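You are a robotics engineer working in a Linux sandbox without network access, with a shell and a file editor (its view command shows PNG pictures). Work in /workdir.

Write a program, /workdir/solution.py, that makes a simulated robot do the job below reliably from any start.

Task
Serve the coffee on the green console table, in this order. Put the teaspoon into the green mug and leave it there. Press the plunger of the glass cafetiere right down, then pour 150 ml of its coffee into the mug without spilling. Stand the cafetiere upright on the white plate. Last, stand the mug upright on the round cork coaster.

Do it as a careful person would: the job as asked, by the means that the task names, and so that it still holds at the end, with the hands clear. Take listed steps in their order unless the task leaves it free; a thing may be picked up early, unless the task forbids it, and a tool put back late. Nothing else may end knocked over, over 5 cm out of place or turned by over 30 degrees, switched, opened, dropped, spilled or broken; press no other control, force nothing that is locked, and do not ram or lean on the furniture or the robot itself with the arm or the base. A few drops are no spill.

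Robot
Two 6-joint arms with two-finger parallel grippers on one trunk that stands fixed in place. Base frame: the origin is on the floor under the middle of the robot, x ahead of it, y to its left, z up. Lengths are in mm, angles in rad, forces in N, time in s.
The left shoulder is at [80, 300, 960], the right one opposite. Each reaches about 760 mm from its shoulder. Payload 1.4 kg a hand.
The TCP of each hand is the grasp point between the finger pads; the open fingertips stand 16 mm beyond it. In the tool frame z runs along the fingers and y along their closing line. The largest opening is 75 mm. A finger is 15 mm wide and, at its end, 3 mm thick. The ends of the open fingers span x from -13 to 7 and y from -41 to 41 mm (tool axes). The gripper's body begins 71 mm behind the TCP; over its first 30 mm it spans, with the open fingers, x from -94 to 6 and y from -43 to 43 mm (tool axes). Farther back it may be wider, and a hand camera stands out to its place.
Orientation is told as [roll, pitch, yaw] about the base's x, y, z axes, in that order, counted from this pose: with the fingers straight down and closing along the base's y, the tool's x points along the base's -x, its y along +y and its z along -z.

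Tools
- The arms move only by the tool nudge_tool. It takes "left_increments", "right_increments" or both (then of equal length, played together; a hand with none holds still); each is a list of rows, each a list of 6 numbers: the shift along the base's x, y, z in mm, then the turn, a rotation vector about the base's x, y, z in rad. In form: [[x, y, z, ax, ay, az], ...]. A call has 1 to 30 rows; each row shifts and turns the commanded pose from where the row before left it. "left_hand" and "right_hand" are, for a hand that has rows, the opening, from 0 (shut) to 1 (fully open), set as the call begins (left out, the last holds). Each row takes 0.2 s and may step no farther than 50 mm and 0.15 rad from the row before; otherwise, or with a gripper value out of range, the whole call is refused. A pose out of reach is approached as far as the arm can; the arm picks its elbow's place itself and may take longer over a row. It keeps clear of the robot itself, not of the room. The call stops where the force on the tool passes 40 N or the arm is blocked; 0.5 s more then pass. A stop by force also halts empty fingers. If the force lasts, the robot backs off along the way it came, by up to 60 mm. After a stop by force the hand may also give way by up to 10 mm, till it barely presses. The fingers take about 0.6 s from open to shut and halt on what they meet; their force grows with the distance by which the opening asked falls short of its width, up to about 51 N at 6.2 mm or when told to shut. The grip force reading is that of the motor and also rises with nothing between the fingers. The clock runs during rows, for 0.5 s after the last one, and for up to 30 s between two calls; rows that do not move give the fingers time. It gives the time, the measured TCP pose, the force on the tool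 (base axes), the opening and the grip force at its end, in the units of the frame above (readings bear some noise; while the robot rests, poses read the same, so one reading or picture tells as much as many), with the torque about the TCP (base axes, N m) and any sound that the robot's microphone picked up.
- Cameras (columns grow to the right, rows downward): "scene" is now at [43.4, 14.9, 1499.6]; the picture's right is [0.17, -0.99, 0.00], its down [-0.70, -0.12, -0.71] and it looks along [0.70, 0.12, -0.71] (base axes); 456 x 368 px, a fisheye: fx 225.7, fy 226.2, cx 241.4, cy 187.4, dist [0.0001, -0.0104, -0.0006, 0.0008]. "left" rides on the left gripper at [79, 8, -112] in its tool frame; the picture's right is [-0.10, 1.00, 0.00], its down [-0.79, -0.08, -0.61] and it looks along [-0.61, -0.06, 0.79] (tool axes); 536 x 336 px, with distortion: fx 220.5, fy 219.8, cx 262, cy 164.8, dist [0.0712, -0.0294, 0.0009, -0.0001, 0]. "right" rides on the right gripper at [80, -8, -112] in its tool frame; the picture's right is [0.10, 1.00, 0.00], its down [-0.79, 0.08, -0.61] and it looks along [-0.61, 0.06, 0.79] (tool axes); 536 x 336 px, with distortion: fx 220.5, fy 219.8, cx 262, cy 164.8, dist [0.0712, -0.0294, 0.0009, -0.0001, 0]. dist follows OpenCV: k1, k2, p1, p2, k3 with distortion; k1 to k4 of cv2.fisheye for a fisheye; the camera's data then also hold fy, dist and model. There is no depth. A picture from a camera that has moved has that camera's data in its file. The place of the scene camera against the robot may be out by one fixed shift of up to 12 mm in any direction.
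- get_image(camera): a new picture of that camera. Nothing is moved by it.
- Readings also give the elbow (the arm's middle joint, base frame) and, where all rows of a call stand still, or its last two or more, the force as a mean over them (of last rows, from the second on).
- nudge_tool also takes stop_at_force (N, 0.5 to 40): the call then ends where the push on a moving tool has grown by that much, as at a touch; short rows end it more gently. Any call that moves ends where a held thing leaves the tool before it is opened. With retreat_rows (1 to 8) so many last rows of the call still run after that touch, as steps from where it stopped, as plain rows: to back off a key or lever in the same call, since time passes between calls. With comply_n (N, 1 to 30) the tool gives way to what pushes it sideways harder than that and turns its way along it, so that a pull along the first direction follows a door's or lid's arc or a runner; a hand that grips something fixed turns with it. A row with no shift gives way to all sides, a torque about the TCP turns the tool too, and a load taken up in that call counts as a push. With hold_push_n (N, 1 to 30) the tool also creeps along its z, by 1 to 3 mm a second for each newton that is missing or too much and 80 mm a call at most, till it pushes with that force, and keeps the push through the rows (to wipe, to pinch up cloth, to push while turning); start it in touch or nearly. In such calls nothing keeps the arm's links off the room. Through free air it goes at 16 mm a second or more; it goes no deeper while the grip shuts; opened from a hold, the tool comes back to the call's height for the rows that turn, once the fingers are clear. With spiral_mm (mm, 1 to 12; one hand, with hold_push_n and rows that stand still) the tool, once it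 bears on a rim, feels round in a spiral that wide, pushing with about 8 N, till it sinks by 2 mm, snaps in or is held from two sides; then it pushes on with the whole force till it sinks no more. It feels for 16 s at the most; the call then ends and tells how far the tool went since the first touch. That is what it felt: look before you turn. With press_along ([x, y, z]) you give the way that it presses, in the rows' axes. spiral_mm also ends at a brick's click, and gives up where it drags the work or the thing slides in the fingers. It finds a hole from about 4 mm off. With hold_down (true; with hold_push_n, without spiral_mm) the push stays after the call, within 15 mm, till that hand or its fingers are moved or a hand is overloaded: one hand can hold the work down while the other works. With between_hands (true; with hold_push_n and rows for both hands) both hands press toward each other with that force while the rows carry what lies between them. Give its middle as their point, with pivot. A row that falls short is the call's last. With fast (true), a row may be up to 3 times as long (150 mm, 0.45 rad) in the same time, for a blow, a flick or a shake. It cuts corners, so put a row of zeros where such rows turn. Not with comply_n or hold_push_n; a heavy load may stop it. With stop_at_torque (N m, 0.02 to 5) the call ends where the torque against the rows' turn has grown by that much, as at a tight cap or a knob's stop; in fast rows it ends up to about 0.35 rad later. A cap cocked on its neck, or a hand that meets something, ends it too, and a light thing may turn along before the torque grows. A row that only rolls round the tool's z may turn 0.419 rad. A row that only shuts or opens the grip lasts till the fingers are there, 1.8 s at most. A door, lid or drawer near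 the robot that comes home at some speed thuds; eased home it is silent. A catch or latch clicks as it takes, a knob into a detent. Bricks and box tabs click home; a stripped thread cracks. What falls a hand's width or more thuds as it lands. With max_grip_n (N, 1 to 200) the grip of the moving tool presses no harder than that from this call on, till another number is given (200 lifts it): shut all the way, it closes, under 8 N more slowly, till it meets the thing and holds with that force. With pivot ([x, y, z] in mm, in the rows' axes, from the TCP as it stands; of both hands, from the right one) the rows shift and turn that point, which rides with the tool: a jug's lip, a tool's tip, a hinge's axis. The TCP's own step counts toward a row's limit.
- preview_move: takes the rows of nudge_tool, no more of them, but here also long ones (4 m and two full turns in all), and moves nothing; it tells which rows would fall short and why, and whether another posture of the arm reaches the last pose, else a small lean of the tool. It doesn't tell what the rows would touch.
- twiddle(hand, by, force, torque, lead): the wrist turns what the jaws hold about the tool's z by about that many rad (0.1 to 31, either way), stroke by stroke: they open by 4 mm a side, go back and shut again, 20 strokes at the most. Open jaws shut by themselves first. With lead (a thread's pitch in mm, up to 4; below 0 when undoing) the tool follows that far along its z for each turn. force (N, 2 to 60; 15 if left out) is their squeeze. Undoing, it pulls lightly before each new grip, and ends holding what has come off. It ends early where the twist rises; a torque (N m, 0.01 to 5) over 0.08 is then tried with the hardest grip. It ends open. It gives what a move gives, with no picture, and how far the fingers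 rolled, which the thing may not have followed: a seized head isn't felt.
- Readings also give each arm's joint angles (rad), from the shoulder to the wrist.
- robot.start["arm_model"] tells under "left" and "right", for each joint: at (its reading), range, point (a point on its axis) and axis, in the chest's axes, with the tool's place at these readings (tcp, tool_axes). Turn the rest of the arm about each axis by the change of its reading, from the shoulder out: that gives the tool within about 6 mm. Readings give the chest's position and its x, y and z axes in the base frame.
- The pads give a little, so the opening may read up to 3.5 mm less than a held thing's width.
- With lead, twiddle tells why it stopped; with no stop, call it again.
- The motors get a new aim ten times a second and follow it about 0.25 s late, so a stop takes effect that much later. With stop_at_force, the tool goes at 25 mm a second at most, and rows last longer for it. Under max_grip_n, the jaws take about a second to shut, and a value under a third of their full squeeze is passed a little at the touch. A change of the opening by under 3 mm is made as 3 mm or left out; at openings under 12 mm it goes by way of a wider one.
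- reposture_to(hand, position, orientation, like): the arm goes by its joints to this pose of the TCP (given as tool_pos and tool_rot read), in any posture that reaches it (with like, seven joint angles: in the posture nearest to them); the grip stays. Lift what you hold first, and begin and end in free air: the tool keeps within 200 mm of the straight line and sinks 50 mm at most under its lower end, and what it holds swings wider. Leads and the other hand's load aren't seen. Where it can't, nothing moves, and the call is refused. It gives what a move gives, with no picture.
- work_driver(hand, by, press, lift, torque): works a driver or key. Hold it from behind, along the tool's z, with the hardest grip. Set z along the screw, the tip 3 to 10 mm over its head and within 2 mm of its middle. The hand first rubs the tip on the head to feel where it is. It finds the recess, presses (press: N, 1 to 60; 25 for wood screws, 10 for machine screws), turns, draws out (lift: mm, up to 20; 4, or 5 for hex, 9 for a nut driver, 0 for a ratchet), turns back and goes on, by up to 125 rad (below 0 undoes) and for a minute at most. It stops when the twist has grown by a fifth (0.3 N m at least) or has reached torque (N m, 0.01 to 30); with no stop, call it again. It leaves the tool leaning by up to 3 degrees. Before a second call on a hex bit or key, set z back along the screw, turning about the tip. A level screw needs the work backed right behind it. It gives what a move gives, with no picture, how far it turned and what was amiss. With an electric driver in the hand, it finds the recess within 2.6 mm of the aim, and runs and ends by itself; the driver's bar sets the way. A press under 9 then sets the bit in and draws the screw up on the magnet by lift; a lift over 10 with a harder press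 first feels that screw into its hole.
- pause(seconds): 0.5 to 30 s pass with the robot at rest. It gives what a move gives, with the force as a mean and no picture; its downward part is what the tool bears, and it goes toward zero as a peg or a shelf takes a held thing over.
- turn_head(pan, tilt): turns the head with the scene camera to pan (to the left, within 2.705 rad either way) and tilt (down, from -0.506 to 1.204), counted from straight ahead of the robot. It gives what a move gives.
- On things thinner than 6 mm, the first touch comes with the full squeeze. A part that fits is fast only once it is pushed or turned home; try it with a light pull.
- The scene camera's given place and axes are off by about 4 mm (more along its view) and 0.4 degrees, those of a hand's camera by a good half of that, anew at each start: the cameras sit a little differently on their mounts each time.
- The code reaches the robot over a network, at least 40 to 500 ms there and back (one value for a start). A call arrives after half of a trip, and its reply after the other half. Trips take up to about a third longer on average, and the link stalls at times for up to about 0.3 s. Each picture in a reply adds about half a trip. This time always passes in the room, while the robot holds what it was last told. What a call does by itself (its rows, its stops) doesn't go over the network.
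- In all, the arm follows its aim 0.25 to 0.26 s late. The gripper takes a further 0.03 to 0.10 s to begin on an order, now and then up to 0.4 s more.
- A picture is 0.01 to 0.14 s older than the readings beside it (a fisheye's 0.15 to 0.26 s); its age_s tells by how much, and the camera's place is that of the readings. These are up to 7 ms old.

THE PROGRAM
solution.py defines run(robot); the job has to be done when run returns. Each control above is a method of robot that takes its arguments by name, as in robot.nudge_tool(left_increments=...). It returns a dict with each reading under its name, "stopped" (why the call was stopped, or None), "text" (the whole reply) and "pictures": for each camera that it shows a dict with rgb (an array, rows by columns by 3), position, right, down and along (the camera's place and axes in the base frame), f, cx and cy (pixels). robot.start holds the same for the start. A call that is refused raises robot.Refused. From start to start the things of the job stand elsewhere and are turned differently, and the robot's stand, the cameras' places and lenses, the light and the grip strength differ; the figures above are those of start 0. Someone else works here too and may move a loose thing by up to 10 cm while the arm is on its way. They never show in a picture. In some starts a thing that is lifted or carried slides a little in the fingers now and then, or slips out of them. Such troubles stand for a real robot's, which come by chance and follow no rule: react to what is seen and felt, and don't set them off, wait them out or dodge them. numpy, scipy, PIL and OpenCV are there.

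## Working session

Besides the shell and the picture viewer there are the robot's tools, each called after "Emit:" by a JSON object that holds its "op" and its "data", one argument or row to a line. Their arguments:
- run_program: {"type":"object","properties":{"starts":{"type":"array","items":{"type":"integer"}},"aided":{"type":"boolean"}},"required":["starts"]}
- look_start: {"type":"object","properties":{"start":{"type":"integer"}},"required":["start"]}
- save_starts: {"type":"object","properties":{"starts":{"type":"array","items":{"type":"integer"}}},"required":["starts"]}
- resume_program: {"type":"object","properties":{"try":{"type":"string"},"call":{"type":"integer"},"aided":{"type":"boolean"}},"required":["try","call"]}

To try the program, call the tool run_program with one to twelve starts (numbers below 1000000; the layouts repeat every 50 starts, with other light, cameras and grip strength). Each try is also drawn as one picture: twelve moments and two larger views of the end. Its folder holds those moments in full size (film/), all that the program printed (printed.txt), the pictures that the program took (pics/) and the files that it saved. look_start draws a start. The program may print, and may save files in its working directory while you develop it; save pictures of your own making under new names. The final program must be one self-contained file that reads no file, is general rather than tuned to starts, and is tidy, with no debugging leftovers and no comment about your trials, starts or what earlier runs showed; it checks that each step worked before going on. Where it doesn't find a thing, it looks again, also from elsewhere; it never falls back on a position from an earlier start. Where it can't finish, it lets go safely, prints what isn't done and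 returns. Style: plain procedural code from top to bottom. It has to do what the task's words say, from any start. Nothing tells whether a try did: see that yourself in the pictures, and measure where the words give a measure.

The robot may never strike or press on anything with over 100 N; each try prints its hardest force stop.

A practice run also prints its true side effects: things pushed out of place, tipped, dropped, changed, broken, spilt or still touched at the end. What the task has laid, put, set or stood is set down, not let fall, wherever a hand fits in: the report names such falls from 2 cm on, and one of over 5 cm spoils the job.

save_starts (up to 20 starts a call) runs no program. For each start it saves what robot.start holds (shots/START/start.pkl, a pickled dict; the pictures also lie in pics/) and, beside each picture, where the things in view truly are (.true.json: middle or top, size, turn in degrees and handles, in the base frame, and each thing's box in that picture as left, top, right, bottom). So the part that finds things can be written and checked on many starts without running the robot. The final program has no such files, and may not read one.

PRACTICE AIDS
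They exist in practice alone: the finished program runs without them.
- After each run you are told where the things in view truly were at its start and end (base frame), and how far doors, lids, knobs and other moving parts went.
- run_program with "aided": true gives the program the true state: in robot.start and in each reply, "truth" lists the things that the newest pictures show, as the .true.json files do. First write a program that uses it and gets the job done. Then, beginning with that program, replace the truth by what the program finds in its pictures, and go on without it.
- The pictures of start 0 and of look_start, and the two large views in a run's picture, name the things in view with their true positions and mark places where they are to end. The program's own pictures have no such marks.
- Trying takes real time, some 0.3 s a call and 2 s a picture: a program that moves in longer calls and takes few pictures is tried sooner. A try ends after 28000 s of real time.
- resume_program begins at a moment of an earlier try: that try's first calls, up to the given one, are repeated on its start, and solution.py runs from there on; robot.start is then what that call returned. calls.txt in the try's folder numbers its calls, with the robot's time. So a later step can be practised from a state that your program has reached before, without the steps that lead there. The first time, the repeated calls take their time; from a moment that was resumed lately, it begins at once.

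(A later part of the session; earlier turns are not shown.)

```bash
cd /workdir; cat src/p3.py src/p4.py
```

```text
# ---------------------------------------------------------------- moving
# The joints are soft and read with an offset, so each command is the wanted pose plus leads for the offsets, the
# friction, the load, and a trim that is learnt from where the arm comes to rest.

NO_BALLS = np.zeros((0, 4))


def true_pose(s, hand):
    return tool_pose(hand, true_joints(s, hand))


def finger_gap(s, hand):
    return s.reading[hand + "_finger_gap"]


def follow(s, hand, poses, weights=None, **options):
    """Lead the tool through poses, bearing the given weight at each. Gives the reason if the arm was stopped."""
    arm, rows, anchor = s.arm[hand], [], true_joints(s, hand)
    for pose, weight in zip(poses, [arm.weight] * len(poses) if weights is None else weights):
        q = joints_for(hand, pose)
        moves = np.abs(q - anchor) > 0.12 * DEG
        arm.way, anchor = np.where(moves, np.sign(q - anchor), arm.way), np.where(moves, q, anchor)
        lead = sag(hand, q, weight, arm.centre)
        q = q - s.x[SLOT[hand]] + arm.trim + lead + (FRICTION + LOAD_FRICTION * np.abs(lead)) * arm.way
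        for command in line(arm.command, tool_pose(hand, np.clip(q, JOINT_LOW - LEEWAY, JOINT_HIGH + LEEWAY)), 49, 0.149):
            rows.append(np.r_[command[0] - arm.command[0], turn_between(arm.command[1], command[1])].tolist())
            arm.command = command
        arm.goal, arm.weight = pose, weight
    for first in range(0, len(rows), 30):
        s.reading = s.robot.nudge_tool(**{hand + "_increments": rows[first:first + 30]}, **options)
        if s.reading["stopped"]:
            arm.command, arm.goal = read_pose(s.reading, hand), true_pose(s, hand)
            arm.trim, arm.way = np.zeros(6), np.zeros(6)
            return s.reading["stopped"]
    return None


def slide(s, hand, goal, step=20.0, turn=0.1, **options):
    """Move the tool straight to a pose."""
    return follow(s, hand, line(s.arm[hand].goal, goal, step, turn), **options)


def pose_error(s, hand):
    """How far the tool is from its goal: mm, with a degree counting as two."""
    now, goal = true_pose(s, hand), s.arm[hand].goal
    return max(length(now[0] - goal[0]), 2 * length(turn_between(now[1], goal[1])) / DEG)


def learn_trim(s, hand):
    """Learn from where the tool has come to rest, free of contact: first its load's weight, then the trim."""
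    arm, q = s.arm[hand], true_joints(s, hand)
    miss = joints_for(hand, arm.goal) - q
    miss -= np.where(miss * arm.way < 0, np.clip(miss, -FRICTION, FRICTION), 0)     # turning back mends this much
    if arm.weight > 0:
        per_newton = sag(hand, q, 1.0, arm.centre) * np.sqrt(STIFFNESS)
        extra = np.clip(0.8 * per_newton @ (miss * np.sqrt(STIFFNESS)) / (per_newton @ per_newton), -1.5, 1.5)
        arm.weight, miss = arm.weight + extra, miss - sag(hand, q, extra, arm.centre)
    arm.trim = arm.trim + 0.7 * np.clip(miss, -0.05, 0.05)


def settle(s, hand, tolerance=2.5, tries=3):
    """Trim the command until the tool, free of contact, rests at its goal."""
    arm = s.arm[hand]
    for _ in range(tries):
        if pose_error(s, hand) < tolerance:
            break
        learn_trim(s, hand)
        follow(s, hand, [arm.goal])


def set_fingers(s, hand, gap):
    """Open the fingers to a gap in mm, or shut them with 0, and give the gap that they reach."""
    s.reading = s.robot.nudge_tool(**{hand + "_increments": [[0.0] * 6] * 3, hand + "_hand": gap / 75.0})
    return finger_gap(s, hand)


def cylinders(name, spot, knob=KNOB_UP):
    """Upright cylinders (x, y, radius, top, bottom) that cover a thing standing at a spot (x, y, yaw)."""
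    parts = {"mug": [(0, 43, 100, 0), (55, 10, 92, 22), (74, 10, 88, 30)], "plate": [(0, 100, 20, 0)],
             "pot": [(0, 52, 192, 0), (0, 58, 20, 0), (0, 13, knob + 12, 0), (62, 9, 144, 24), (78, 9, 144, 30),
                     (93, 9, 142, 34)], "coaster": [(0, 50, 6, 0)],
             "spoon": [(0, 22, 12, 0), (-42, 16, 15, 0), (-73, 16, 8, 0), (-104, 16, 4, 0)]}[name]
    return [(*(spot[:2] + out * toward(spot[2])[:2]), radius, TABLE + top, TABLE + bottom)
            for out, radius, top, bottom in parts]


def obstacles(s, ignore=(), spots=None):
    """Cylinders for the robot's trunk, the clutter and the things, of which some may be taken to stand at other spots."""
    found = [(0.0, 0.0, 110.0, 1600.0, 0.0), *s.clutter]
    for name in sorted(s.known - set(ignore)):
        spot = (spots or {}).get(name, s.x[SLOT[name]])
        found += cylinders(name, spot, s.knob)
        if name == "mug" and s.lean is not None:
            found.append((*(spot[:2] + 40 * toward(spot[2] + s.lean)[:2]), 20.0, TABLE + 140, TABLE + 90))
    return np.array(found)


def room_beside(name, spot, lift, solids):
    """The least gap between a thing, lifted so far at a spot, and the solids that it does not pass over."""
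    own = np.array(cylinders(name, spot))[:, None]
    gaps = length(own[..., :2] - solids[:, :2]) - own[..., 2] - solids[:, 2]
    return np.min(np.where(own[..., 4] + lift > solids[:, 3] + 3, 500, gaps))


def room_around(balls, solids):
    """The least distance from balls to upright cylinders."""
    sideways = length(balls[:, None, :2] - solids[:, :2]) - solids[:, 2]
    above = balls[:, None, 2] - solids[:, 3]
    distance = np.hypot(np.maximum(sideways, 0), np.maximum(above, 0)) + np.minimum(np.maximum(sideways, above), 0)
    return np.min(distance - balls[:, 3:])


def room_between(a, b):
    return np.min(length(a[:, None, :3] - b[:, :3]) - a[:, 3:] - b[:, 3])


def other_hand(hand):
    return "right" if hand == "left" else "left"


def balls_now(s, hand):
    return arm_balls(hand, true_joints(s, hand), finger_gap(s, hand))


def clearance(hand, q, solids, other, gap, carried=NO_BALLS):
    """The least room between an arm, with what it carries, and the table, the solids and the other arm."""
    tcp, tool = tool_pose(hand, q)
    balls = np.vstack([arm_balls(hand, q, gap), np.c_[tcp + carried[:, :3] @ tool.T, carried[:, 3]]])
    over_table = balls[(balls[:, 0] + balls[:, 3] > 300) & (balls[:, 3] > 10)]      # the fingertips may touch it
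    return min(room_around(balls, solids), room_between(balls, other),
               np.min(over_table[:, 2] - over_table[:, 3] - TABLE, initial=500))


def rows_between(a, b):
    """How many rows it takes to go from one set of joint angles to another."""
    change = np.abs(b - a)
    return np.maximum(change[..., :3].sum(-1) / 0.09, change[..., 3:].sum(-1) / 0.14)


def stopovers(hand, start, goal):
    """Joint angles for poses that are raised and drawn in from the ends of a way, and for others strewn along it."""
    chance, poses = np.random.default_rng(0), []
    for pose, (back, rise) in product((start, goal), ((0, 60), (60, 30), (0, 130), (50, 130), (130, 60), (130, 180))):
        poses.append(shifted(pose, back * unit((shoulder(hand) - pose[0]) * [1, 1, 0]) + rise * UP))
    for share in np.clip(np.linspace(-0.2, 1.2, 90), 0, 1):
        point, axes = between_poses(start, goal, share)
        shift, turn = chance.uniform([-170, -110, 10], [10, 110, 230]), chance.normal(0, 0.35, 3)
        poses.append((point + shift, spin(turn) @ axes))
    return [np.clip(joints_for(hand, pose), JOINT_LOW + 0.05, JOINT_HIGH - 0.05) for pose in poses]


def shortest_way(ends, stops, clear):
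    """The joint angles, row by row, of the shortest clear way between two ends by any of these stops; None if none is."""
    nodes, legs = np.array(ends + [q for q in stops if clear(q)]), {}
    rows = np.ceil(rows_between(nodes[:, None], nodes) + 1e-6).astype(int)
    costs = rows + 2.0
    while True:
        onward, a, way = dijkstra(costs, indices=1, return_predecessors=True)[1], 0, []
        if onward[0] < 0:
            return None
        while a != 1:
            b = onward[a]
            if (a, b) not in legs:
                halves = np.linspace(nodes[a], nodes[b], 2 * rows[a, b] + 1)
                if not all(clear(q) for q in halves[1:-1]):
                    costs[a, b] = costs[b, a] = np.inf
                    break
                legs[a, b] = list(halves[2::2])
            a, way = b, way + legs[a, b]
        else:
            return way


def travel(s, hand, goal, gap=None):
    """Go to a pose through free air, with all the room that can be had. Gives the reason if it did not get there."""
    solids, other, carried = obstacles(s), balls_now(s, other_hand(hand)), s.arm[hand].balls
    start, width = true_pose(s, hand), max(finger_gap(s, hand), gap or 0)
    nearest = min(start[0][0], goal[0][0]) - 20 if len(carried) else 150        # what is carried stays over the table
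    ends = [joints_for(hand, pose) for pose in (start, goal)]
    at_ends = np.array([clearance(hand, q, solids, other, width, carried) for q in ends])
    for ample in (25, 12) if len(carried) else (45, 25, 12):
        def clear(q):
            wanted = min(ample, *(at_ends - 5 + ample / 8 * rows_between(q, np.array(ends))))
            return tool_pose(hand, q)[0][0] > nearest and clearance(hand, q, solids, other, width, carried) > wanted

        way = shortest_way(ends, stopovers(hand, start, goal), clear)
        if way:
            s.arm[hand].trim, opening = np.zeros(6), {} if gap is None else {hand + "_hand": gap / 75.0}
            return follow(s, hand, [tool_pose(hand, q) for q in way], **opening)
    return "no clear way"


def rest_pose(hand):
    """Out of the scene camera's way, with the hand's camera facing the table."""
    return np.array([310.0, 410.0 * SIDE[hand], 1100.0]), aim(-25 * DEG * SIDE[hand], 38 * DEG)


def peering_pose(hand):
    """Another place from which the hand's camera sees the table."""
    return np.array([320.0, 270.0 * SIDE[hand], 1170.0]), aim(-12 * DEG * SIDE[hand], 40 * DEG)


RESTING_ARM = {hand: arm_balls(hand, joints_for(hand, rest_pose(hand)), 0) for hand in SIDE}


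# ---------------------------------------------------------------- looking

CAMERAS = ("scene", "left", "right")
PLATE_FLOOR = 6.0


def take(s, camera):
    return make_view(s, camera, s.robot.get_image(camera=camera)["pictures"][camera])


def floor_at(s, spot):
    """The height of what a thing would stand on at a spot."""
    return TABLE + sum(top for name, radius, top in (("plate", 60, PLATE_FLOOR), ("coaster", 40, 6.0))
                       if name in s.known and length(spot[:2] - s.x[SLOT[name]][:2]) < radius)


def frame_at(s, spot, lift=0.0):
    return np.r_[spot[:2], floor_at(s, spot) + lift], spin(UP * spot[2])


def thing_pose(s, name):
    return place(s, name), spin(UP * yaw(s, name))


def locate(s, views, name):
    """Search the whole table for a thing. A coaster that shows nowhere clearly may be under the mug, where it was."""
    s.known.discard(name)
    covered = name == "coaster" and "mug" in s.known and length((place(s, "mug") - place(s, name))[:2]) < 60
    spot = search(s, views, name, (540, 0), (220, 540))
    if support(s, views, name, spot) > ENOUGH_SUPPORT[name] * (1.4 if covered else 1):
        s.x[SLOT[name]], s.base[name] = spot, floor_at(s, spot) if name in BODY else TABLE
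        forget(s, name)
    elif not covered:
        return
    s.known.add(name)


def has_gone(s, views, name, share):
    """Whether these views show a thing's place, but only this share of the contrast that it had there before."""
    found = np.hstack([contrasts(s, view, name, outline(s, name), s.x[None, SLOT[name]]) for view in views])[0]
    before = np.hstack([s.seen[view.name, name] for view in views])
    shown = np.isfinite(found + before)
    enough = before[shown].sum() > max(3.0, 0.2 * np.nansum(s.seen["scene", name]))
    return enough and found[shown].sum() < share * before[shown].sum()


def find_clutter(s, view):
    """A row of tall cylinders for whatever else is on the table: it begins where the bare wood ends at the back."""
    camera, xs, ys = camera_pose(view, s.x), np.arange(280, 921, 5.0), np.arange(-680, 680, 5.0)
    points = np.stack(np.broadcast_arrays(xs, ys[:, None], TABLE), -1)
    wood = sample(view, WOOD, project(view, camera, points))
    table, other = wood > 0.5, wood < 0.5
    for x, y, radius, top, _ in (part for name in s.known for part in cylinders(name, s.x[SLOT[name]], s.knob)):
        local, eye = points - [x, y, 0], camera[0] - [x, y, 0]
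        table |= length(local[..., :2]) < radius + 10
        other &= ~table & ~behind_cylinder(local, eye, radius + 10, top + 10)
    front, (right, left) = np.argmax(table.mean(0) > 0.4), np.flatnonzero(table.sum(1) > 30)[[0, -1]]
    other = grey_opening(other, (7, 7))
    other[:, :front + 8] = other[:right + 4] = other[left - 3:] = False
    foot = np.where(other.any(1), xs[np.argmax(other, 1)], xs[-1])
    foot = grey_opening(foot, 101).reshape(-1, 8).min(1)        # it goes on where the things hide it
    if len(s.clutter):
        foot = np.minimum(foot, s.clutter[:, 0] - 35)
    return np.array([(x + 35, y, 35, TABLE + 240, 0) for x, y in zip(foot, ys[4::8])])


def at_rest(s, hand):
    return length(true_pose(s, hand)[0] - rest_pose(hand)[0]) < 40


def rest(s, hand):
    if not at_rest(s, hand):
        travel(s, hand, rest_pose(hand), gap=0)


def survey(s):
    """With both hands out of the way, find the things that have been handled, have gone or are not known yet."""
    wanted = [name for name in THINGS if name != "spoon" or s.lean is None]
    for pan in (0.0, 0.25, -0.25):
        for hand in SIDE:
            if pan > 0:
                travel(s, hand, peering_pose(hand))
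            else:
                rest(s, hand)
        if pan != s.pan:
            s.reading, s.pan = s.robot.turn_head(pan=pan, tilt=0.8), pan
        s.views = views = [take(s, camera) for camera in CAMERAS]
        s.known -= {name for name in s.known if name in s.handled or (pan == 0 and has_gone(s, views, name, 0.7))}
        s.handled, lost = set(), [name for name in wanted if name not in s.known]
        for name in lost:
            if name in ("mug", "plate", "coaster"):     # plain to see, so they can first set the cameras right
                locate(s, views[:1], name)
        cov = s.cov
        for view in views:
            refine(s, view, sorted(s.known))
        s.cov = cov                                     # the same pictures are used again, and count once
        for name in lost:
            if name in ("mug", "pot", "spoon") or name not in s.known:
                locate(s, views, name)
        for view in views + s.first_views:
            refine(s, view, sorted(s.known))
        s.first_views = []
        for view, name in product(views, s.known):
            s.seen[view.name, name] = contrasts(s, view, name, outline(s, name), s.x[None, SLOT[name]])[0]
        if s.known.issuperset(wanted):
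            s.clutter = find_clutter(s, views[0])
            break
    for hand in SIDE:
        rest(s, hand)
    return s.known.issuperset(THINGS[:4])


def undisturbed(s):
    """Whether the cameras that have not moved since the survey still show the things where they were."""
    views = [take(s, camera) for camera in CAMERAS if camera == "scene" or at_rest(s, camera)]
    return not any(has_gone(s, views, name, 0.4) for name in sorted(s.known))


def has_moved(s, name):
    """Whether a thing clearly shows better somewhere near its place than there; if so, that becomes its place."""
    views, old = [take(s, camera) for camera in CAMERAS], s.x[SLOT[name]].copy()
    new = search(s, views, name, old, (115, 115))
    before, now = scores(s, views, name, outline(s, name), np.array([old, new]))
    if length((new - old)[:2]) < 15 or now < before + 3 or support(s, views, name, new) < ENOUGH_SUPPORT[name]:
        return False
    s.x[SLOT[name]] = new
    forget(s, name)
    return True


def measure(s, view, name):
    """Set the estimate by a close picture of a thing. False if that does not show it where it was."""
    before = s.x, s.cov
    for joints, strictness in ((0.4 * DEG, 1.0), (1.8 * DEG, 1.4)):
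        doubt(s, view.name, [joints] * 6)
        doubt(s, name, [2.5, 2.5, 3 * DEG])
        refine(s, view, sorted(s.known))
        if support(s, [view], name, s.x[SLOT[name]]) > strictness * ENOUGH_SUPPORT[name]:
            return True
        s.x, s.cov = before
    s.handled.add(name)
    return False


def bare_table(s, middle, radius):
    """Whether the last survey showed bare wood round a place, as far as the things let it be seen."""
    camera = camera_pose(s.views[0], s.x)
    points = np.r_[middle[:2], TABLE] + np.vstack([r * radius * toward(np.arange(12) * np.pi / 6) for r in (0.5, 1.0)])
    wood = sample(s.views[0], WOOD, project(s.views[0], camera, points))
    return np.mean(np.nan_to_num(wood) + hidden_by_others(s, None, points, camera[0]) > 0.5) > 0.85


def ease(hand, poses, solids, gap, room=15.0, load=(0.0, UP), other=None):
    """1 if the arm takes all these poses with joint range and room to spare, falling to 0 where either runs out."""
    joints = [joints_for(hand, pose) for pose in poses]
    spare = min(joint_margin(q) for q in joints) / 0.2
    if spare > 0 and load[0]:
        spare = min(spare, 0.5 + min(joint_margin(q + sag(hand, q, *load)) for q in joints) / 0.1)
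    if spare <= 0:
        return spare
    other = RESTING_ARM[other_hand(hand)] if other is None else other
    return min(1.0, spare, min(clearance(hand, q, solids, other, gap) for q in joints) / room)


def close_in(s, hand, name, grip, standoffs, gap):
    """Come up to a grip (in the thing's frame), measuring the thing from each standoff (a shift of that grip)."""
    for i, shift in enumerate(standoffs):
        pose = compose(thing_pose(s, name), shifted(grip, shift))
        stopped = slide(s, hand, pose, 15) if i else travel(s, hand, pose, gap)
        if stopped or not undisturbed(s) or not measure(s, take(s, hand), name):
            return False
    return True


def let_go(s, hand, gap, retreat):
    """Open the fingers and draw the hand back by a shift in the tool's axes."""
    arm = s.arm[hand]
    s.handled |= {s.held} - {None}
    s.held, arm.balls = None, NO_BALLS
    follow(s, hand, [arm.goal if pose_error(s, hand) < 25 else true_pose(s, hand)], [0.0])
    set_fingers(s, hand, gap)
    slide(s, hand, shifted(arm.goal, arm.goal[1] @ retreat), 15)


# ---------------------------------------------------------------- looking into the mug

MUG_FLOOR, MUG_BORE = 8.0, 38.8


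def peeping_pose(s, best_sight, other=None):
    """A pose in which the left hand, rolled on its side, has its camera look into the mug along about this bearing."""
    mug, solids, view, best = place(s, "mug"), obstacles(s), s.views[1], (-np.inf, None)
    rim = mug + circle(50, 100, GREEN, 12)[:, :3]
    for sight, out, pitch, rise in product(np.arange(-70, 21, 10) * DEG, (125, 145, 170), np.arange(18, 43, 6) * DEG, (1.6, 1.3)):
        axes = aim(sight - 31 * DEG, pitch, -np.pi / 2)
        pose = mug - out * toward(sight) + (65 + rise * out) * UP - axes @ s.mount["left"][0], axes
        merit = 2 * min(pitch, 0.6) + rise - abs(sight - best_sight) - out / 100
        if merit + 3 > best[0] and np.isfinite(sample(view, LIGHT, project(view, compose(pose, view.mount), rim))).all():
            spare = ease("left", [pose], solids, 0, 30, other=other)
            if spare > 0.2 and merit + 3 * spare > best[0]:
                best = (merit + 3 * spare, pose)
    return best[1]


def mug_in_view(s, view):
    """The mug's origin as its rim shows in a close picture; None if that does not show."""
    shift, strength = find_part(s, view, "mug", rim_outline(48), thing_pose(s, "mug"), 4.0)
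    return place(s, "mug") + shift if strength > 0.27 else None


def light_in_mug(s, view, mug, points):
    """The brightness at points in or over the mug (from its origin); NaN where its wall hides them."""
    camera = camera_pose(view, s.x)
    eye = camera[0] - mug
    at_rim = points + (eye - points) * np.maximum(100 - points[..., 2:], 0) / (eye[2] - points[..., 2:])
    shows = (points[..., 2] > 100) | (length(at_rim[..., :2]) < 38)
    return np.where(shows, sample(view, LIGHT, project(view, camera, mug + points)), np.nan)


def spoon_lean(s, view, mug):
    """The bearing at which the spoon's stem, a pale or dark streak, rests on the rim; None if there is no such streak."""
    leans, skews = np.arange(-180, 180, 3) * DEG, np.arange(-60, 61, 12) * DEG
    top, foot = (38 * toward(leans) + 103 * UP)[:, None, None], (-26 * toward(leans[:, None] + skews) + 10 * UP)[:, :, None]
    points = foot + (top - foot) * np.linspace(0.5, 1.17, 24)[:, None]
    across = np.cross(unit(top - foot), unit(camera_pose(view, s.x)[0] - mug - points))
    light = np.stack([light_in_mug(s, view, mug, points + d * unit(across)) for d in (-7.5, -2, 0, 2, 7.5)])
    stem, beside = light[1:4].mean(0), light[[0, 4]]
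    streak = np.clip(np.maximum(stem - beside.max(0), beside.min(0) - stem), -0.1, 0.3) * length(across)
    score = np.nan_to_num(streak).mean(2).max(1)
    return leans[np.argmax(score)] if score.max() > 0.13 else None


def coffee_in_mug(s, view, mug):
    """The ml in the mug, by the height at which its far inner wall turns from dark to pale."""
    heights = np.arange(MUG_FLOOR - 4, 85, 0.5)
    spokes = toward(bearing(mug - camera_pose(view, s.x)[0]) + np.linspace(-45, 45, 31) * DEG)
    light = np.ma.masked_invalid(light_in_mug(s, view, mug, MUG_BORE * spokes + heights[:, None, None] * UP))
    rises, shade = light[12:] - light[:-12], np.ma.median(light, 1).filled(0)
    rise = np.ma.median(rises, 1).filled(0) * (rises.count(1) > 10)
    peak = np.argmax(rise * (shade[:-12] < shade[-1] - 0.6))
    if rise[peak] < 0.3:
        return 0.0
    near = np.maximum(rise - 0.7 * rise[peak], 0) * (np.abs(np.arange(len(rise)) - peak) < 10)
    return np.pi * MUG_BORE ** 2 * (near @ heights[6:-6] / near.sum() - MUG_FLOOR) / 1000


def peep(s, sight, other=None):
    """Look into the mug and note how full it is and how the spoon leans. Whether the mug shows."""
    pose = peeping_pose(s, sight, other)
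    if pose is None or travel(s, "left", pose, 0):
        return False
    view = take(s, "left")
    mug = mug_in_view(s, view) if measure(s, view, "mug") else None
    if mug is None:
        return False
    lean, s.poured = spoon_lean(s, view, mug), coffee_in_mug(s, view, mug)
    if lean is not None:
        s.lean = lean - yaw(s, "mug")
    return True


# ---------------------------------------------------------------- the spoon

SPOON_GAP, DIP_DEPTH = 26.0, 112.0
SPOON_TIP = np.array([22.0, 0.0, 9.0])


def spoon_grip(flip, slant, cant):
    """A pinch on the stem; unflipped, the bowl is on the side of the hand's camera."""
    axes = spin(EX * cant) @ spin(EY * slant) @ spin(EX * np.pi) @ spin(UP * np.pi * flip)
    along = min(-86 + (abs(cant) + 0.4 * abs(slant)) / DEG, -64)        # the stem arches up to the bowl
    pinch = along * EX + 5 * abs(np.sin(slant)) * UP
    return pinch - axes @ [1, 0, 16], axes


def spoon_standoff(grip):
    return 30 * grip[1][:, 0] - 35 * grip[1][:, 2] + 15 * UP


def pinch_ease(hand, frame, grip, solids):
    poses = [compose(frame, shifted(grip, shift)) for shift in (0 * UP, 25 * UP, spoon_standoff(grip))]
    return ease(hand, poses, solids, SPOON_GAP)


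def spoon_grips(slants, cants):
    """(cost, hand, grip) for pinches with these slants and cants in degrees; the plain one is the safest."""
    return [((slant / 40) ** 2 + (cant / 16) ** 2, hand, spoon_grip(flip, slant * DEG, cant * DEG))
            for hand, flip, slant, cant in product(SIDE, (0, 1), slants, cants)]


def spoon_picks(s):
    """The (cost, hand, grip) that can take the spoon, the handiest first."""
    solids, frame, found = obstacles(s, ["spoon"]), thing_pose(s, "spoon"), []
    for cost, hand, grip in spoon_grips(range(-40, 41, 10), range(-18, 19, 6)):
        spare = pinch_ease(hand, frame, grip, solids)
        if spare > 0.15:
            found.append((cost + 1 - spare, hand, grip))
    return by_cost(found)


def spoon_dip(s, hand, grip):
    """(cost, pose): the tool pose that stands the spoon in the mug, leaning away from the robot or to its left."""
    mug, balls, best = place(s, "mug"), hand_balls(SPOON_GAP), (np.inf, None)
    solids, rim = obstacles(s, ["mug", "spoon"]), np.array(cylinders("mug", s.x[SLOT["mug"]]))
    for lean, tilt, twirl in product(range(-60, 121, 15), (18, 11), range(0, 360, 15)):
        axes = spin(UP * lean * DEG) @ spin(EY * (90 + tilt) * DEG) @ spin(EX * twirl * DEG)
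        tcp, tool = compose((mug - 10 * toward(lean * DEG) + 12 * UP - axes @ SPOON_TIP, axes), grip)
        cost = ((lean - 15) / 70) ** 2 + (18 - tilt) / 14
        if cost > best[0] or joint_margin(joints_for(hand, (tcp, tool))) < 0:
            continue
        lift = max(0, 3 - room_around(np.c_[tcp + balls[:, :3] @ tool.T, balls[:, 3]], rim))
        pose, cost = (tcp + lift * UP, tool), cost + (lift / 8) ** 2
        if lift < 14 and cost < best[0]:
            spare = ease(hand, [pose, shifted(pose, DIP_DEPTH * UP)], solids, SPOON_GAP)
            if spare > 0.15 and cost + 2 * (1 - spare) < best[0]:
                best = (cost + 2 * (1 - spare), pose)
    return best


def best_pick(s, picks):
    """(cost, hand, grip) of the pick after which the spoon goes into the mug most easily."""
    best = (np.inf, None, None)
    for cost, hand, grip in picks:
        if cost < best[0]:
            best = by_cost([best, (cost + spoon_dip(s, hand, grip)[0], hand, grip)])[0]
    return best


def best_relay(s, picks):
    """(cost, hand, grip, frame): by which of these picks and where to lay the spoon, so that it is easy to take for the mug."""
    solids, now, spots = obstacles(s, ["spoon"]), s.x[SLOT["spoon"]], []
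    dips = by_cost((cost + spoon_dip(s, hand, grip)[0], hand, grip) for cost, hand, grip in spoon_grips((-20, 0, 20), [0]))
    for x, y, angle in product(range(390, 661, 30), range(-300, 401, 35), np.arange(-180, 180, 20) * DEG):
        frame = (np.array([x, y, TABLE]), spin(UP * angle))
        along, outlook = frame[0] + np.outer([10, -30, -70, -110], frame[1][:, 0]), 9.0      # where no grip will do
        if room_around(np.c_[along, [30] * 4], solids) > 0:
            for cost, hand, grip in dips:
                spare = pinch_ease(hand, frame, grip, solids) if cost < outlook else 0
                outlook = min(outlook, cost + 2 * (1 - spare)) if spare > 0.3 else outlook
            spots.append((length(frame[0][:2] - now[:2]) / 300 + abs(wrap(angle - now[2])) / 5 + outlook, frame, along))
    best = (np.inf, None, None, None)
    for cost, frame, along in by_cost(spots):
        if picks and cost + picks[0][0] < best[0] and all(bare_table(s, point - 20 * EX, 40) for point in along):
            for own, hand, grip in picks[:60]:
                if cost + own < best[0] and pinch_ease(hand, frame, grip, solids) > 0.3:
                    best = (cost + own, hand, grip, frame)
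    return best


def holds_spoon(s, hand):
    if finger_gap(s, hand) > 0.5:
        return True
    let_go(s, hand, SPOON_GAP, -40 * UP)
    return False


def pick_spoon(s, hand, grip):
    """Pinch the stem with the fingertips on the table and lift it a little."""
    if not close_in(s, hand, "spoon", grip, [spoon_standoff(grip)], SPOON_GAP):
        return False
    pose = compose(thing_pose(s, "spoon"), grip)
    slide(s, hand, shifted(pose, 16 * UP), 15)
    settle(s, hand)
    slide(s, hand, shifted(pose, -10 * UP), 5)
    set_fingers(s, hand, 0)
    slide(s, hand, shifted(pose, 25 * UP), 10)
    s.known.discard("spoon")
    along = np.outer([-110, -50, -25, 0], EX) + 7 * UP
    s.held, s.arm[hand].balls = "spoon", np.c_[(along - grip[0]) @ grip[1], [8, 10, 10, 22]]
    return holds_spoon(s, hand)


def lay_spoon(s, hand, grip, frame):
    """Lay the spoon that the hand holds down in a frame or, if the way there is barred, back where it lay."""
    for pose in (compose(frame, grip), compose(thing_pose(s, "spoon"), grip)):
        stopped = travel(s, hand, shifted(pose, 30 * UP))
        if not holds_spoon(s, hand):
            return
        if not stopped:
            slide(s, hand, shifted(pose, -3 * UP), 8)
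            break
    let_go(s, hand, SPOON_GAP, -50 * UP)


def dip_spoon(s, hand, grip):
    """Stand the spoon that the hand holds in the mug; if the hand cannot get there, lay the spoon down again."""
    for _ in range(3):
        pose = spoon_dip(s, hand, grip)[1]
        if pose is None:
            break
        stopped = travel(s, hand, shifted(pose, DIP_DEPTH * UP))
        if not holds_spoon(s, hand):
            return
        if not (has_moved(s, "mug") or stopped):
            slide(s, hand, pose, 12)
            settle(s, hand, 4)
            let_go(s, hand, SPOON_GAP, 15 * pose[1][2] - 70 * UP)
            return
    lay_spoon(s, hand, grip, best_relay(s, [(0.0, hand, grip)])[3] or thing_pose(s, "spoon"))


def spoon_into_mug(s):
    """One attempt at standing the spoon in the mug, or at laying it or moving the mug so that the next attempt can."""
    if "spoon" in s.known:
        picks = spoon_picks(s)
        cost, hand, grip = best_pick(s, picks)
        relay = best_relay(s, picks) if cost > 3.5 else (np.inf,)
        if relay[0] + 1.0 + s.detours < min(cost, 10.0):
            if pick_spoon(s, *relay[1:3]):
                s.detours += 1
                lay_spoon(s, *relay[1:])
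            return False
        if cost > 5.0 + 3 * s.detours:
            s.detours, stem = s.detours + 1, place(s, "spoon") - 70 * toward(yaw(s, "spoon"))
            move_mug(s, best_mug_move(s, [(*stem[:2], 70, TABLE + 100, 0)]))
            return False
        if not pick_spoon(s, hand, grip):
            return False
        dip_spoon(s, hand, grip)
        rest(s, "right")
    return any(peep(s, sight) and s.lean is not None for sight in (-20 * DEG, -60 * DEG))
```

```bash
cd /workdir; cat src/p5.py
```

```text
# ---------------------------------------------------------------- the plunger

KNOB_GAP = 52.0
KNOB_RETREAT = np.array([0.0, 0.0, -70.0])
POT_GAP = 41.0
POT_GRIP = (np.array([95.0, 11.0, 72.0]), aim(90 * DEG, 18 * DEG))      # from the side, one finger inside the handle
POT_STANDOFFS = [np.array([0.0, -95.0, 20.0]), np.array([0.0, -45.0, 4.0])]
POT_LOAD = (8.7, (np.array([3.0, 0.0, 75.0]) - POT_GRIP[0]) @ POT_GRIP[1])


def knob_pose(s, height, heading, pitch):
    """The tool on the knob. Fingers that point upward to reach it come level as it sinks toward the lid."""
    return place(s, "pot") + (height + 2) * UP, aim(heading, max(pitch, (2 - 0.2 * (height - KNOB_DOWN)) * DEG))


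def knob_ease(s, hand, heading, pitch, pot_yaw):
    """How easily the hand comes up to the knob this way and takes it down, with the cafetiere turned so."""
    middle = place(s, "pot")[:2]
    solids = np.vstack([obstacles(s, ["pot"]), cylinders("pot", np.r_[middle, pot_yaw])[3:], [*middle, 50, TABLE + 182, 0]])
    poses = [knob_pose(s, height, heading, pitch) for height in np.unique(np.linspace(s.knob, KNOB_DOWN, 3))]
    return ease(hand, poses + [shifted(poses[0], poses[0][1] @ KNOB_RETREAT)], solids, KNOB_GAP)


def knob_ways(s):
    """For each hand and pitch, a run of headings from which it might take the knob."""
    for hand, pitch in product(SIDE, np.array([16, 8, 24, 0, -10, -22]) * DEG):
        if pitch >= 0 or s.knob > KNOB_DOWN:
            yield hand, pitch, bearing(place(s, "pot") - shoulder(hand)) + np.arange(-70, 71, 10) * DEG


def knob_height(s, views):
    heights = np.arange(KNOB_DOWN - 4, KNOB_UP + 5, 2.0)
    return heights[np.argmax([scores(s, views, "pot", knob_outline(h), s.x[None, SLOT["pot"]])[0] for h in heights])]


def take_knob(s, hand, heading, pitch):
    grip = compose(inverse(thing_pose(s, "pot")), knob_pose(s, s.knob, heading, pitch))
    if not close_in(s, hand, "pot", grip, [grip[1] @ KNOB_RETREAT], KNOB_GAP):
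        return False
    slide(s, hand, knob_pose(s, s.knob, heading, pitch), 15)
    settle(s, hand)
    if 17 < set_fingers(s, hand, 0) < 30:
        return True
    s.handled.add("pot")
    let_go(s, hand, KNOB_GAP, KNOB_RETREAT)
    return False


def push_home(s, hand, heading, pitch):
    """Take the knob down, pushing harder step by step till it sinks no more. Gives how far it went."""
    arm, top = s.arm[hand], true_pose(s, hand)[0][2]
    poses = [knob_pose(s, height, heading, pitch) for height in np.linspace(s.knob, KNOB_DOWN, 21)[1:]]
    arm.centre, bottom = np.zeros(3), poses[-1]
    follow(s, hand, poses, -np.minimum(np.arange(len(poses)) + 1.0, 3.0))
    for push in np.arange(5.0, 24.0, 2.0):
        height = true_pose(s, hand)[0][2]
        stopped = follow(s, hand, [bottom] * 5, [0.5 - push] + [-push] * 4)
        now = true_pose(s, hand)[0][2]
        if stopped or (height - now < 1.5 and now < bottom[0][2] + 8):
            break
    sunk = top - true_pose(s, hand)[0][2]
    follow(s, hand, [bottom] * 2, [arm.weight / 2, 0.0])
    return sunk


def press_plunger(s):
    """One attempt at pressing the plunger right down."""
    plans = [(knob_ease(s, hand, heading, pitch, yaw(s, "pot")) - 0.2 * abs(heading - headings.mean()), hand, heading, pitch)
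             for hand, pitch, headings in knob_ways(s) for heading in headings]
    _, hand, heading, pitch = max(plans, key=lambda plan: plan[0])
    if not take_knob(s, hand, heading, pitch):
        return False
    s.knob = max(KNOB_DOWN, s.knob - push_home(s, hand, heading, pitch))
    let_go(s, hand, KNOB_GAP, KNOB_RETREAT)
    s.knob = knob_height(s, [take(s, hand)])
    if s.knob < KNOB_DOWN + 6:
        s.knob = KNOB_DOWN
    s.handled.add("pot")
    return s.knob == KNOB_DOWN


def pot_grip_ease(s, pot_yaw, spots=None):
    """How easily the right hand could take the cafetiere by its handle and lift it, were it turned so."""
    frame, solids = (place(s, "pot"), spin(UP * pot_yaw)), obstacles(s, ["pot"], spots)
    poses = [compose(frame, shifted(POT_GRIP, shift)) for shift in POT_STANDOFFS + [0 * UP]]
    spare = min(ease("right", poses, solids, POT_GAP, 10), ease("right", [shifted(poses[-1], 25 * UP)], solids, 12, 10, POT_LOAD))
    return spare


def best_twist(s, spots=None):
    """(cost, angle): by how much the cafetiere should be turned on the spot so that its handle can be taken."""
    now, middle, solids, best = yaw(s, "pot"), place(s, "pot"), obstacles(s, ["pot"], spots), (np.inf, 0.0)
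    spare = pot_grip_ease(s, now, spots)
    if spare > 0.5 and abs(wrap(now + 90 * DEG)) < 60 * DEG:
        return 1 - spare, 0.0

    def handle_room(angle):
        handle = np.array(cylinders("pot", np.r_[middle[:2], angle])[3:])
        return room_around(np.c_[handle[:, :2], handle[:, 4] + handle[:, 2] + middle[2] - TABLE, handle[:, 2]], solids)

    for goal, sense in product(np.arange(-140, -39, 10) * DEG, (1, -1)):
        angle, spare = sense * ((sense * (goal - now)) % (2 * np.pi)), pot_grip_ease(s, goal, spots)
        cost = 0.5 + abs(angle) / 4 + 2 * (1 - spare) + (goal + 95 * DEG) ** 2
        if spare > 0.1 and cost < best[0]:
            rooms = [handle_room(a) for a in now + np.linspace(0, angle, 2 + int(abs(angle) / 0.15))]
            if min(rooms) > min(6, rooms[0] - 2):
                best = (cost, angle)
    return best


def twist_pot(s, angle):
    """Turn the cafetiere on the spot by its pressed knob, in one stroke toward this angle."""
    best = (-np.inf, None)
    for hand, pitch, headings in knob_ways(s):
        headings = headings[::int(np.sign(angle))]
        for i, first in enumerate(headings[:-1]):
            spare = 1.0
            for heading in headings[i:i + 9]:
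                stroke = np.clip(heading - first, -abs(angle), abs(angle))
                spare = min(spare, knob_ease(s, hand, first + stroke, pitch, yaw(s, "pot") + stroke))
                if spare < 0.3:
                    break
                merit = abs(stroke) + 0.4 * spare - 0.1 * abs(first + stroke / 2 - headings.mean())
                if merit > best[0] and stroke:
                    best = (merit, (hand, pitch, first, stroke))
                if abs(stroke) >= abs(angle):
                    break
    if best[1] is None or not take_knob(s, best[1][0], best[1][2], best[1][1]):
        return False
    hand, pitch, first, stroke = best[1]
    slide(s, hand, knob_pose(s, KNOB_DOWN - 2, first + stroke, pitch), turn=0.07)
    s.x[SLOT["pot"]][2] += stroke
    let_go(s, hand, KNOB_GAP, KNOB_RETREAT)
    s.handled.add("pot")
    return True


# ---------------------------------------------------------------- carrying

MUG_GAP = 36.0
MUG_RETREAT = np.array([-15.0, 0.0, -65.0])
LETTING_GO = {"mug": (MUG_GAP, MUG_RETREAT), "pot": (POT_GAP, POT_STANDOFFS[0] @ POT_GRIP[1])}
HELD_GAP = {"mug": (2.0, 12.0), "pot": (7.0, 17.0)}
DROOP = {"mug": 0.5, "pot": 0.045}      # how far a thing tips in the fingers, in rad per N m
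LIFT = {"mug": 20.0, "pot": 26.0, "coaster": 22.0, "plate": 42.0}       # to carry a thing, or to bring it over one


def hold(s, hand, name, grip, load):
    """Note that a hand has gripped a thing, whose load (weight and centre) will tip it a little in the fingers."""
    arm, torque = s.arm[hand], load[0] * np.cross(UP, grip[1] @ load[1]) / 1000
    s.held, arm.home, arm.planned, (arm.load, arm.centre) = name, s.x[SLOT[name]].copy(), grip, load
    arm.grip = grip[0], spin(-DROOP[name] * torque) @ grip[1]


def still_holds(s, hand):
    return HELD_GAP[s.held][0] < finger_gap(s, hand) < HELD_GAP[s.held][1]


def held_frame(s, hand):
    return compose(true_pose(s, hand), inverse(s.arm[hand].grip))


def check_grip(s, hand):
    """See by the hand's camera how the held thing has turned or slid in the fingers, and allow for that at its foot."""
    arm, view, tcp = s.arm[hand], take(s, hand), true_pose(s, hand)[0]
    arm.grip = arm.planned[0], arm.grip[1]
    camera, (origin, axes) = camera_pose(view, s.x), held_frame(s, hand)

    def layout(step):
        turn = spin(6 * DEG * step[3:])
        return camera, [(tcp + 4.0 * step[:3] + turn @ (origin - tcp), turn @ axes)]

    step = fit(s, view, {s.held: outline(s, s.held)}, layout, 6)[0]
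    arm.grip = shifted(arm.grip, np.clip((origin - layout(step)[1][0][0]) @ axes, -25, 25))


def haul(s, hand, frames):
    """Lead the held thing through frames, taking up its weight first. False if the arm did not follow or has lost it."""
    if not still_holds(s, hand):
        return False
    arm, weights = s.arm[hand], None
    poses = [compose(frame, arm.grip) for frame in frames]
    if not arm.weight:
        poses = [between_poses(arm.goal, poses[0], share) for share in (0.1, 0.25, 0.45, 0.7)] + poses
        weights = arm.load * np.minimum(np.arange(1, len(poses) + 1) / 4, 1)
    stopped = follow(s, hand, poses, weights)
    origin, axes = held_frame(s, hand)
    s.x[SLOT[s.held]], s.base[s.held] = np.r_[origin[:2], bearing(axes[:, 1]) - np.pi / 2], origin[2]
    return not stopped and pose_error(s, hand) < 45 and still_holds(s, hand)


def low_way(s, hand, start, end, lift):
    """The frames of the roomiest way to take the held thing from spot to spot, just above the table; None if none is clear."""
    solids, other, best = obstacles(s, [s.held]), balls_now(s, other_hand(hand)), (-22.0, None)
    end = np.r_[end[:2], start[2] + wrap(end[2] - start[2])]
    aside = np.cross(UP, unit((end - start) * [1, 1, 0]))
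    for offset, share in product((0, 40, -40, 80, -80, 120, -120, 170, -170), (0.5, 0.2, 0.8)):
        via = start + share * (end - start) + offset * aside
        if offset and not bare_table(s, via, 35):
            continue
        spots = resample(np.array([start, via, end]) * [1, 1, 150], 15) / [1, 1, 150]
        frames = [(np.r_[spot[:2], TABLE + lift], spin(UP * spot[2])) for spot in spots]
        rooms = np.array([min(room_beside(s.held, spot, lift - 10, solids),
                              room_around(other - [0, 0, lift, 0], np.array(cylinders(s.held, spot, s.knob))),
                              25 * ease(hand, [compose(frame, s.arm[hand].grip)], solids, 12, 25, other=other))
                          for spot, frame in zip(spots, frames)])
        room = np.min(rooms - np.minimum(20, np.minimum(rooms[0], rooms[-1])))
        if room > best[0]:
            best = (room, frames)
        if room > -2:
            break
    return best[1]


def carry(s, hand, start, end, lift, first=()):
    """Take the held thing, after any first frames, from one spot to just above another. Whether it got there."""
    way = low_way(s, hand, start, end, lift)
    frames = list(first) + (way or [])
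    if not (frames and haul(s, hand, frames) and way):
        return False
    settle(s, hand, 3)
    return still_holds(s, hand)


def set_down(s, hand, spot):
    """Lower the held thing onto the spot below it and let that take its weight over."""
    check_grip(s, hand)
    arm, frame = s.arm[hand], frame_at(s, spot)
    low, standing = compose(frame, arm.grip), compose(frame, (arm.grip[0], arm.planned[1]))
    above = shifted(low, max(8.0, arm.goal[0][2] - low[0][2] - 10) * UP)
    down, shares = line(arm.goal, above, 7) + line(above, low, 7), np.array([0.2, 0.4, 0.6, 0.8, 1.0, 1.0])
    poses = down + [between_poses(low, standing, share) for share in shares]
    follow(s, hand, poses, [arm.weight] * len(down) + list(arm.weight * (1 - shares)))
    s.x[SLOT[s.held]], s.base[s.held], arm.weight = spot, frame[0][2], 0.0


def release(s, hand):
    """Let go of the held thing. If it is still in the air, stand it down first: here, or else where it came from."""
    arm, name = s.arm[hand], s.held
    if arm.weight and still_holds(s, hand):
        here = s.x[SLOT[name]].copy()
        if room_beside(name, here, 20 * (floor_at(s, here) > TABLE), obstacles(s, [name])) < 0:
            carry(s, hand, here, arm.home, LIFT["plate"])
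        set_down(s, hand, s.x[SLOT[name]].copy())
    let_go(s, hand, *LETTING_GO[name])


def stand_on(s, hand, name, plan, start, first=()):
    """After any first frames, take the held thing from a spot to the plate or the coaster and stand it there."""
    for _ in range(3):
        spot = plan()
        if spot is None:
            spot, name = start, None
        if not carry(s, hand, start, spot, LIFT[name or s.held], first):
            break
        if not (name and has_moved(s, name)):
            set_down(s, hand, spot)
            break
        start, first = spot, ()
    release(s, hand)


# ---------------------------------------------------------------- moving the mug

def sticking_out(s):
    """The bearings of the mug's handle and of the spoon's stem, in the mug's frame."""
    return np.array([0.0, s.lean or 0.0])


def mug_grips(s):
    """(cost, grip) for the pinches on the mug's rim with which the left hand can take it."""
    frame, solids, found = thing_pose(s, "mug"), obstacles(s, ["mug"]), []
    natural = bearing(frame[0] - shoulder("left")) - yaw(s, "mug")
    for offset, side, pitch in product(np.arange(-60, 61, 15) * DEG, (1, -1), np.array([48, 35, 60, 24]) * DEG):
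        where = natural + offset + side * np.pi / 2
        grip = 40.5 * toward(where) + 92 * UP, aim(natural + offset, pitch)
        behind = wrap(sticking_out(s) - where) * side       # the fingers come in from this side
        crowded = np.max(ramp(np.abs(behind - 10 * DEG), 75 * DEG, 45 * DEG))
        poses = [compose(frame, shifted(grip, shift)) for shift in (0 * UP, grip[1] @ MUG_RETREAT)]
        spare = ease("left", poses, solids, MUG_GAP)
        if spare > 0.15 and crowded < 1:
            found.append((2 * crowded + 1 - spare + (offset / 2) ** 2 + abs(pitch - 48 * DEG), grip))
    return by_cost(found)


def mug_move_ease(s, grip, spot):
    """How easily the left hand could stand the mug at a spot with this grip."""
    frame, solids = frame_at(s, spot), obstacles(s, ["mug", "coaster"])
    poses = [compose(frame, shifted(grip, shift)) for shift in (0 * UP, grip[1] @ MUG_RETREAT)]
    return min(ease("left", poses, solids, MUG_GAP), room_beside("mug", spot, 0, solids) / 15)


def lift_mug(s, grip):
    """Take the mug by its rim and lift it a little. Whether the left hand has it."""
    if not close_in(s, "left", "mug", grip, [grip[1] @ MUG_RETREAT + 15 * UP], MUG_GAP):
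        return False
    origin, axes = frame = thing_pose(s, "mug")
    slide(s, "left", compose(frame, shifted(grip, -25 * grip[1][:, 2])), 15)
    settle(s, "left", 3.5)
    slide(s, "left", compose(frame, grip), 9)
    set_fingers(s, "left", 0)
    hold(s, "left", "mug", grip, (3.4 + 0.0098 * s.poured, (np.array([3.0, 0.0, 45.0]) - grip[0]) @ grip[1]))
    if haul(s, "left", [(np.r_[origin[:2], TABLE + LIFT["mug"]], axes)]):
        settle(s, "left", 5, 1)
        return True
    release(s, "left")
    return False


def best_mug_move(s, keep_off=()):
    """(cost, grip, spot) for standing the mug where it can be filled and lets the cafetiere be taken."""
    now, grips, solids, spots = s.x[SLOT["mug"]], mug_grips(s)[:16], np.vstack([obstacles(s, ["mug"]), *keep_off]), []
    for x, y in product(range(400, 626, 25), range(-88, 221, 28)):
        if bare_table(s, np.array([x, y]), 62):
            for turn in np.arange(-90, 91, 30) * DEG:
                spot = np.array([x, y, now[2] + turn])
                room = room_beside("mug", spot, 0, solids)
                if room > 15 and length(spot - now) > 20:
                    spots.append((best_pour(s, spot)[0] + length(spot[:2] - now[:2]) / 200 + 0.2 * abs(turn)
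                                  + ramp(room, 45, 15), spot))
    best = (np.inf, None, None)
    for cost, spot in by_cost(spots)[:120]:
        if cost < best[0] - 0.5:
            cost_of_move, grip = cheapest((own + 4 * (1 - mug_move_ease(s, grip, spot)), grip) for own, grip in grips)
            if cost_of_move < 4 and cost + cost_of_move < best[0]:
                total = cost + cost_of_move + best_twist(s, {"mug": spot})[0]
                best = (total, grip, spot) if total < best[0] else best
    return best


def move_mug(s, move):
    _, grip, spot = move
    if grip and lift_mug(s, grip):
        if carry(s, "left", s.x[SLOT["mug"]], spot, LIFT["mug"]):
            set_down(s, "left", spot)
        release(s, "left")


def coaster_spot(s, grip):
    """(cost, spot) for standing the mug on the coaster with this grip."""
    spots = {turn: np.r_[place(s, "coaster")[:2], yaw(s, "mug") + turn] for turn in np.arange(-90, 91, 15) * DEG}
    eases = {turn: mug_move_ease(s, grip, spot) for turn, spot in spots.items()}
    return cheapest((4 * (1 - eases[turn]) + 0.1 * abs(turn), spots[turn]) for turn in spots if eases[turn] > -0.2)


def mug_onto_coaster(s):
    """One attempt at standing the mug on the coaster, unless it stands there."""
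    if length(place(s, "coaster")[:2] - place(s, "mug")[:2]) < 14:
        return True
    grip = cheapest((cost + coaster_spot(s, grip)[0], grip) for cost, grip in mug_grips(s))[1]
    if grip is None:
        move_mug(s, best_mug_move(s))
    elif lift_mug(s, grip):
        stand_on(s, "left", "coaster", lambda: coaster_spot(s, grip)[1], s.x[SLOT["mug"]].copy())
    return False
```

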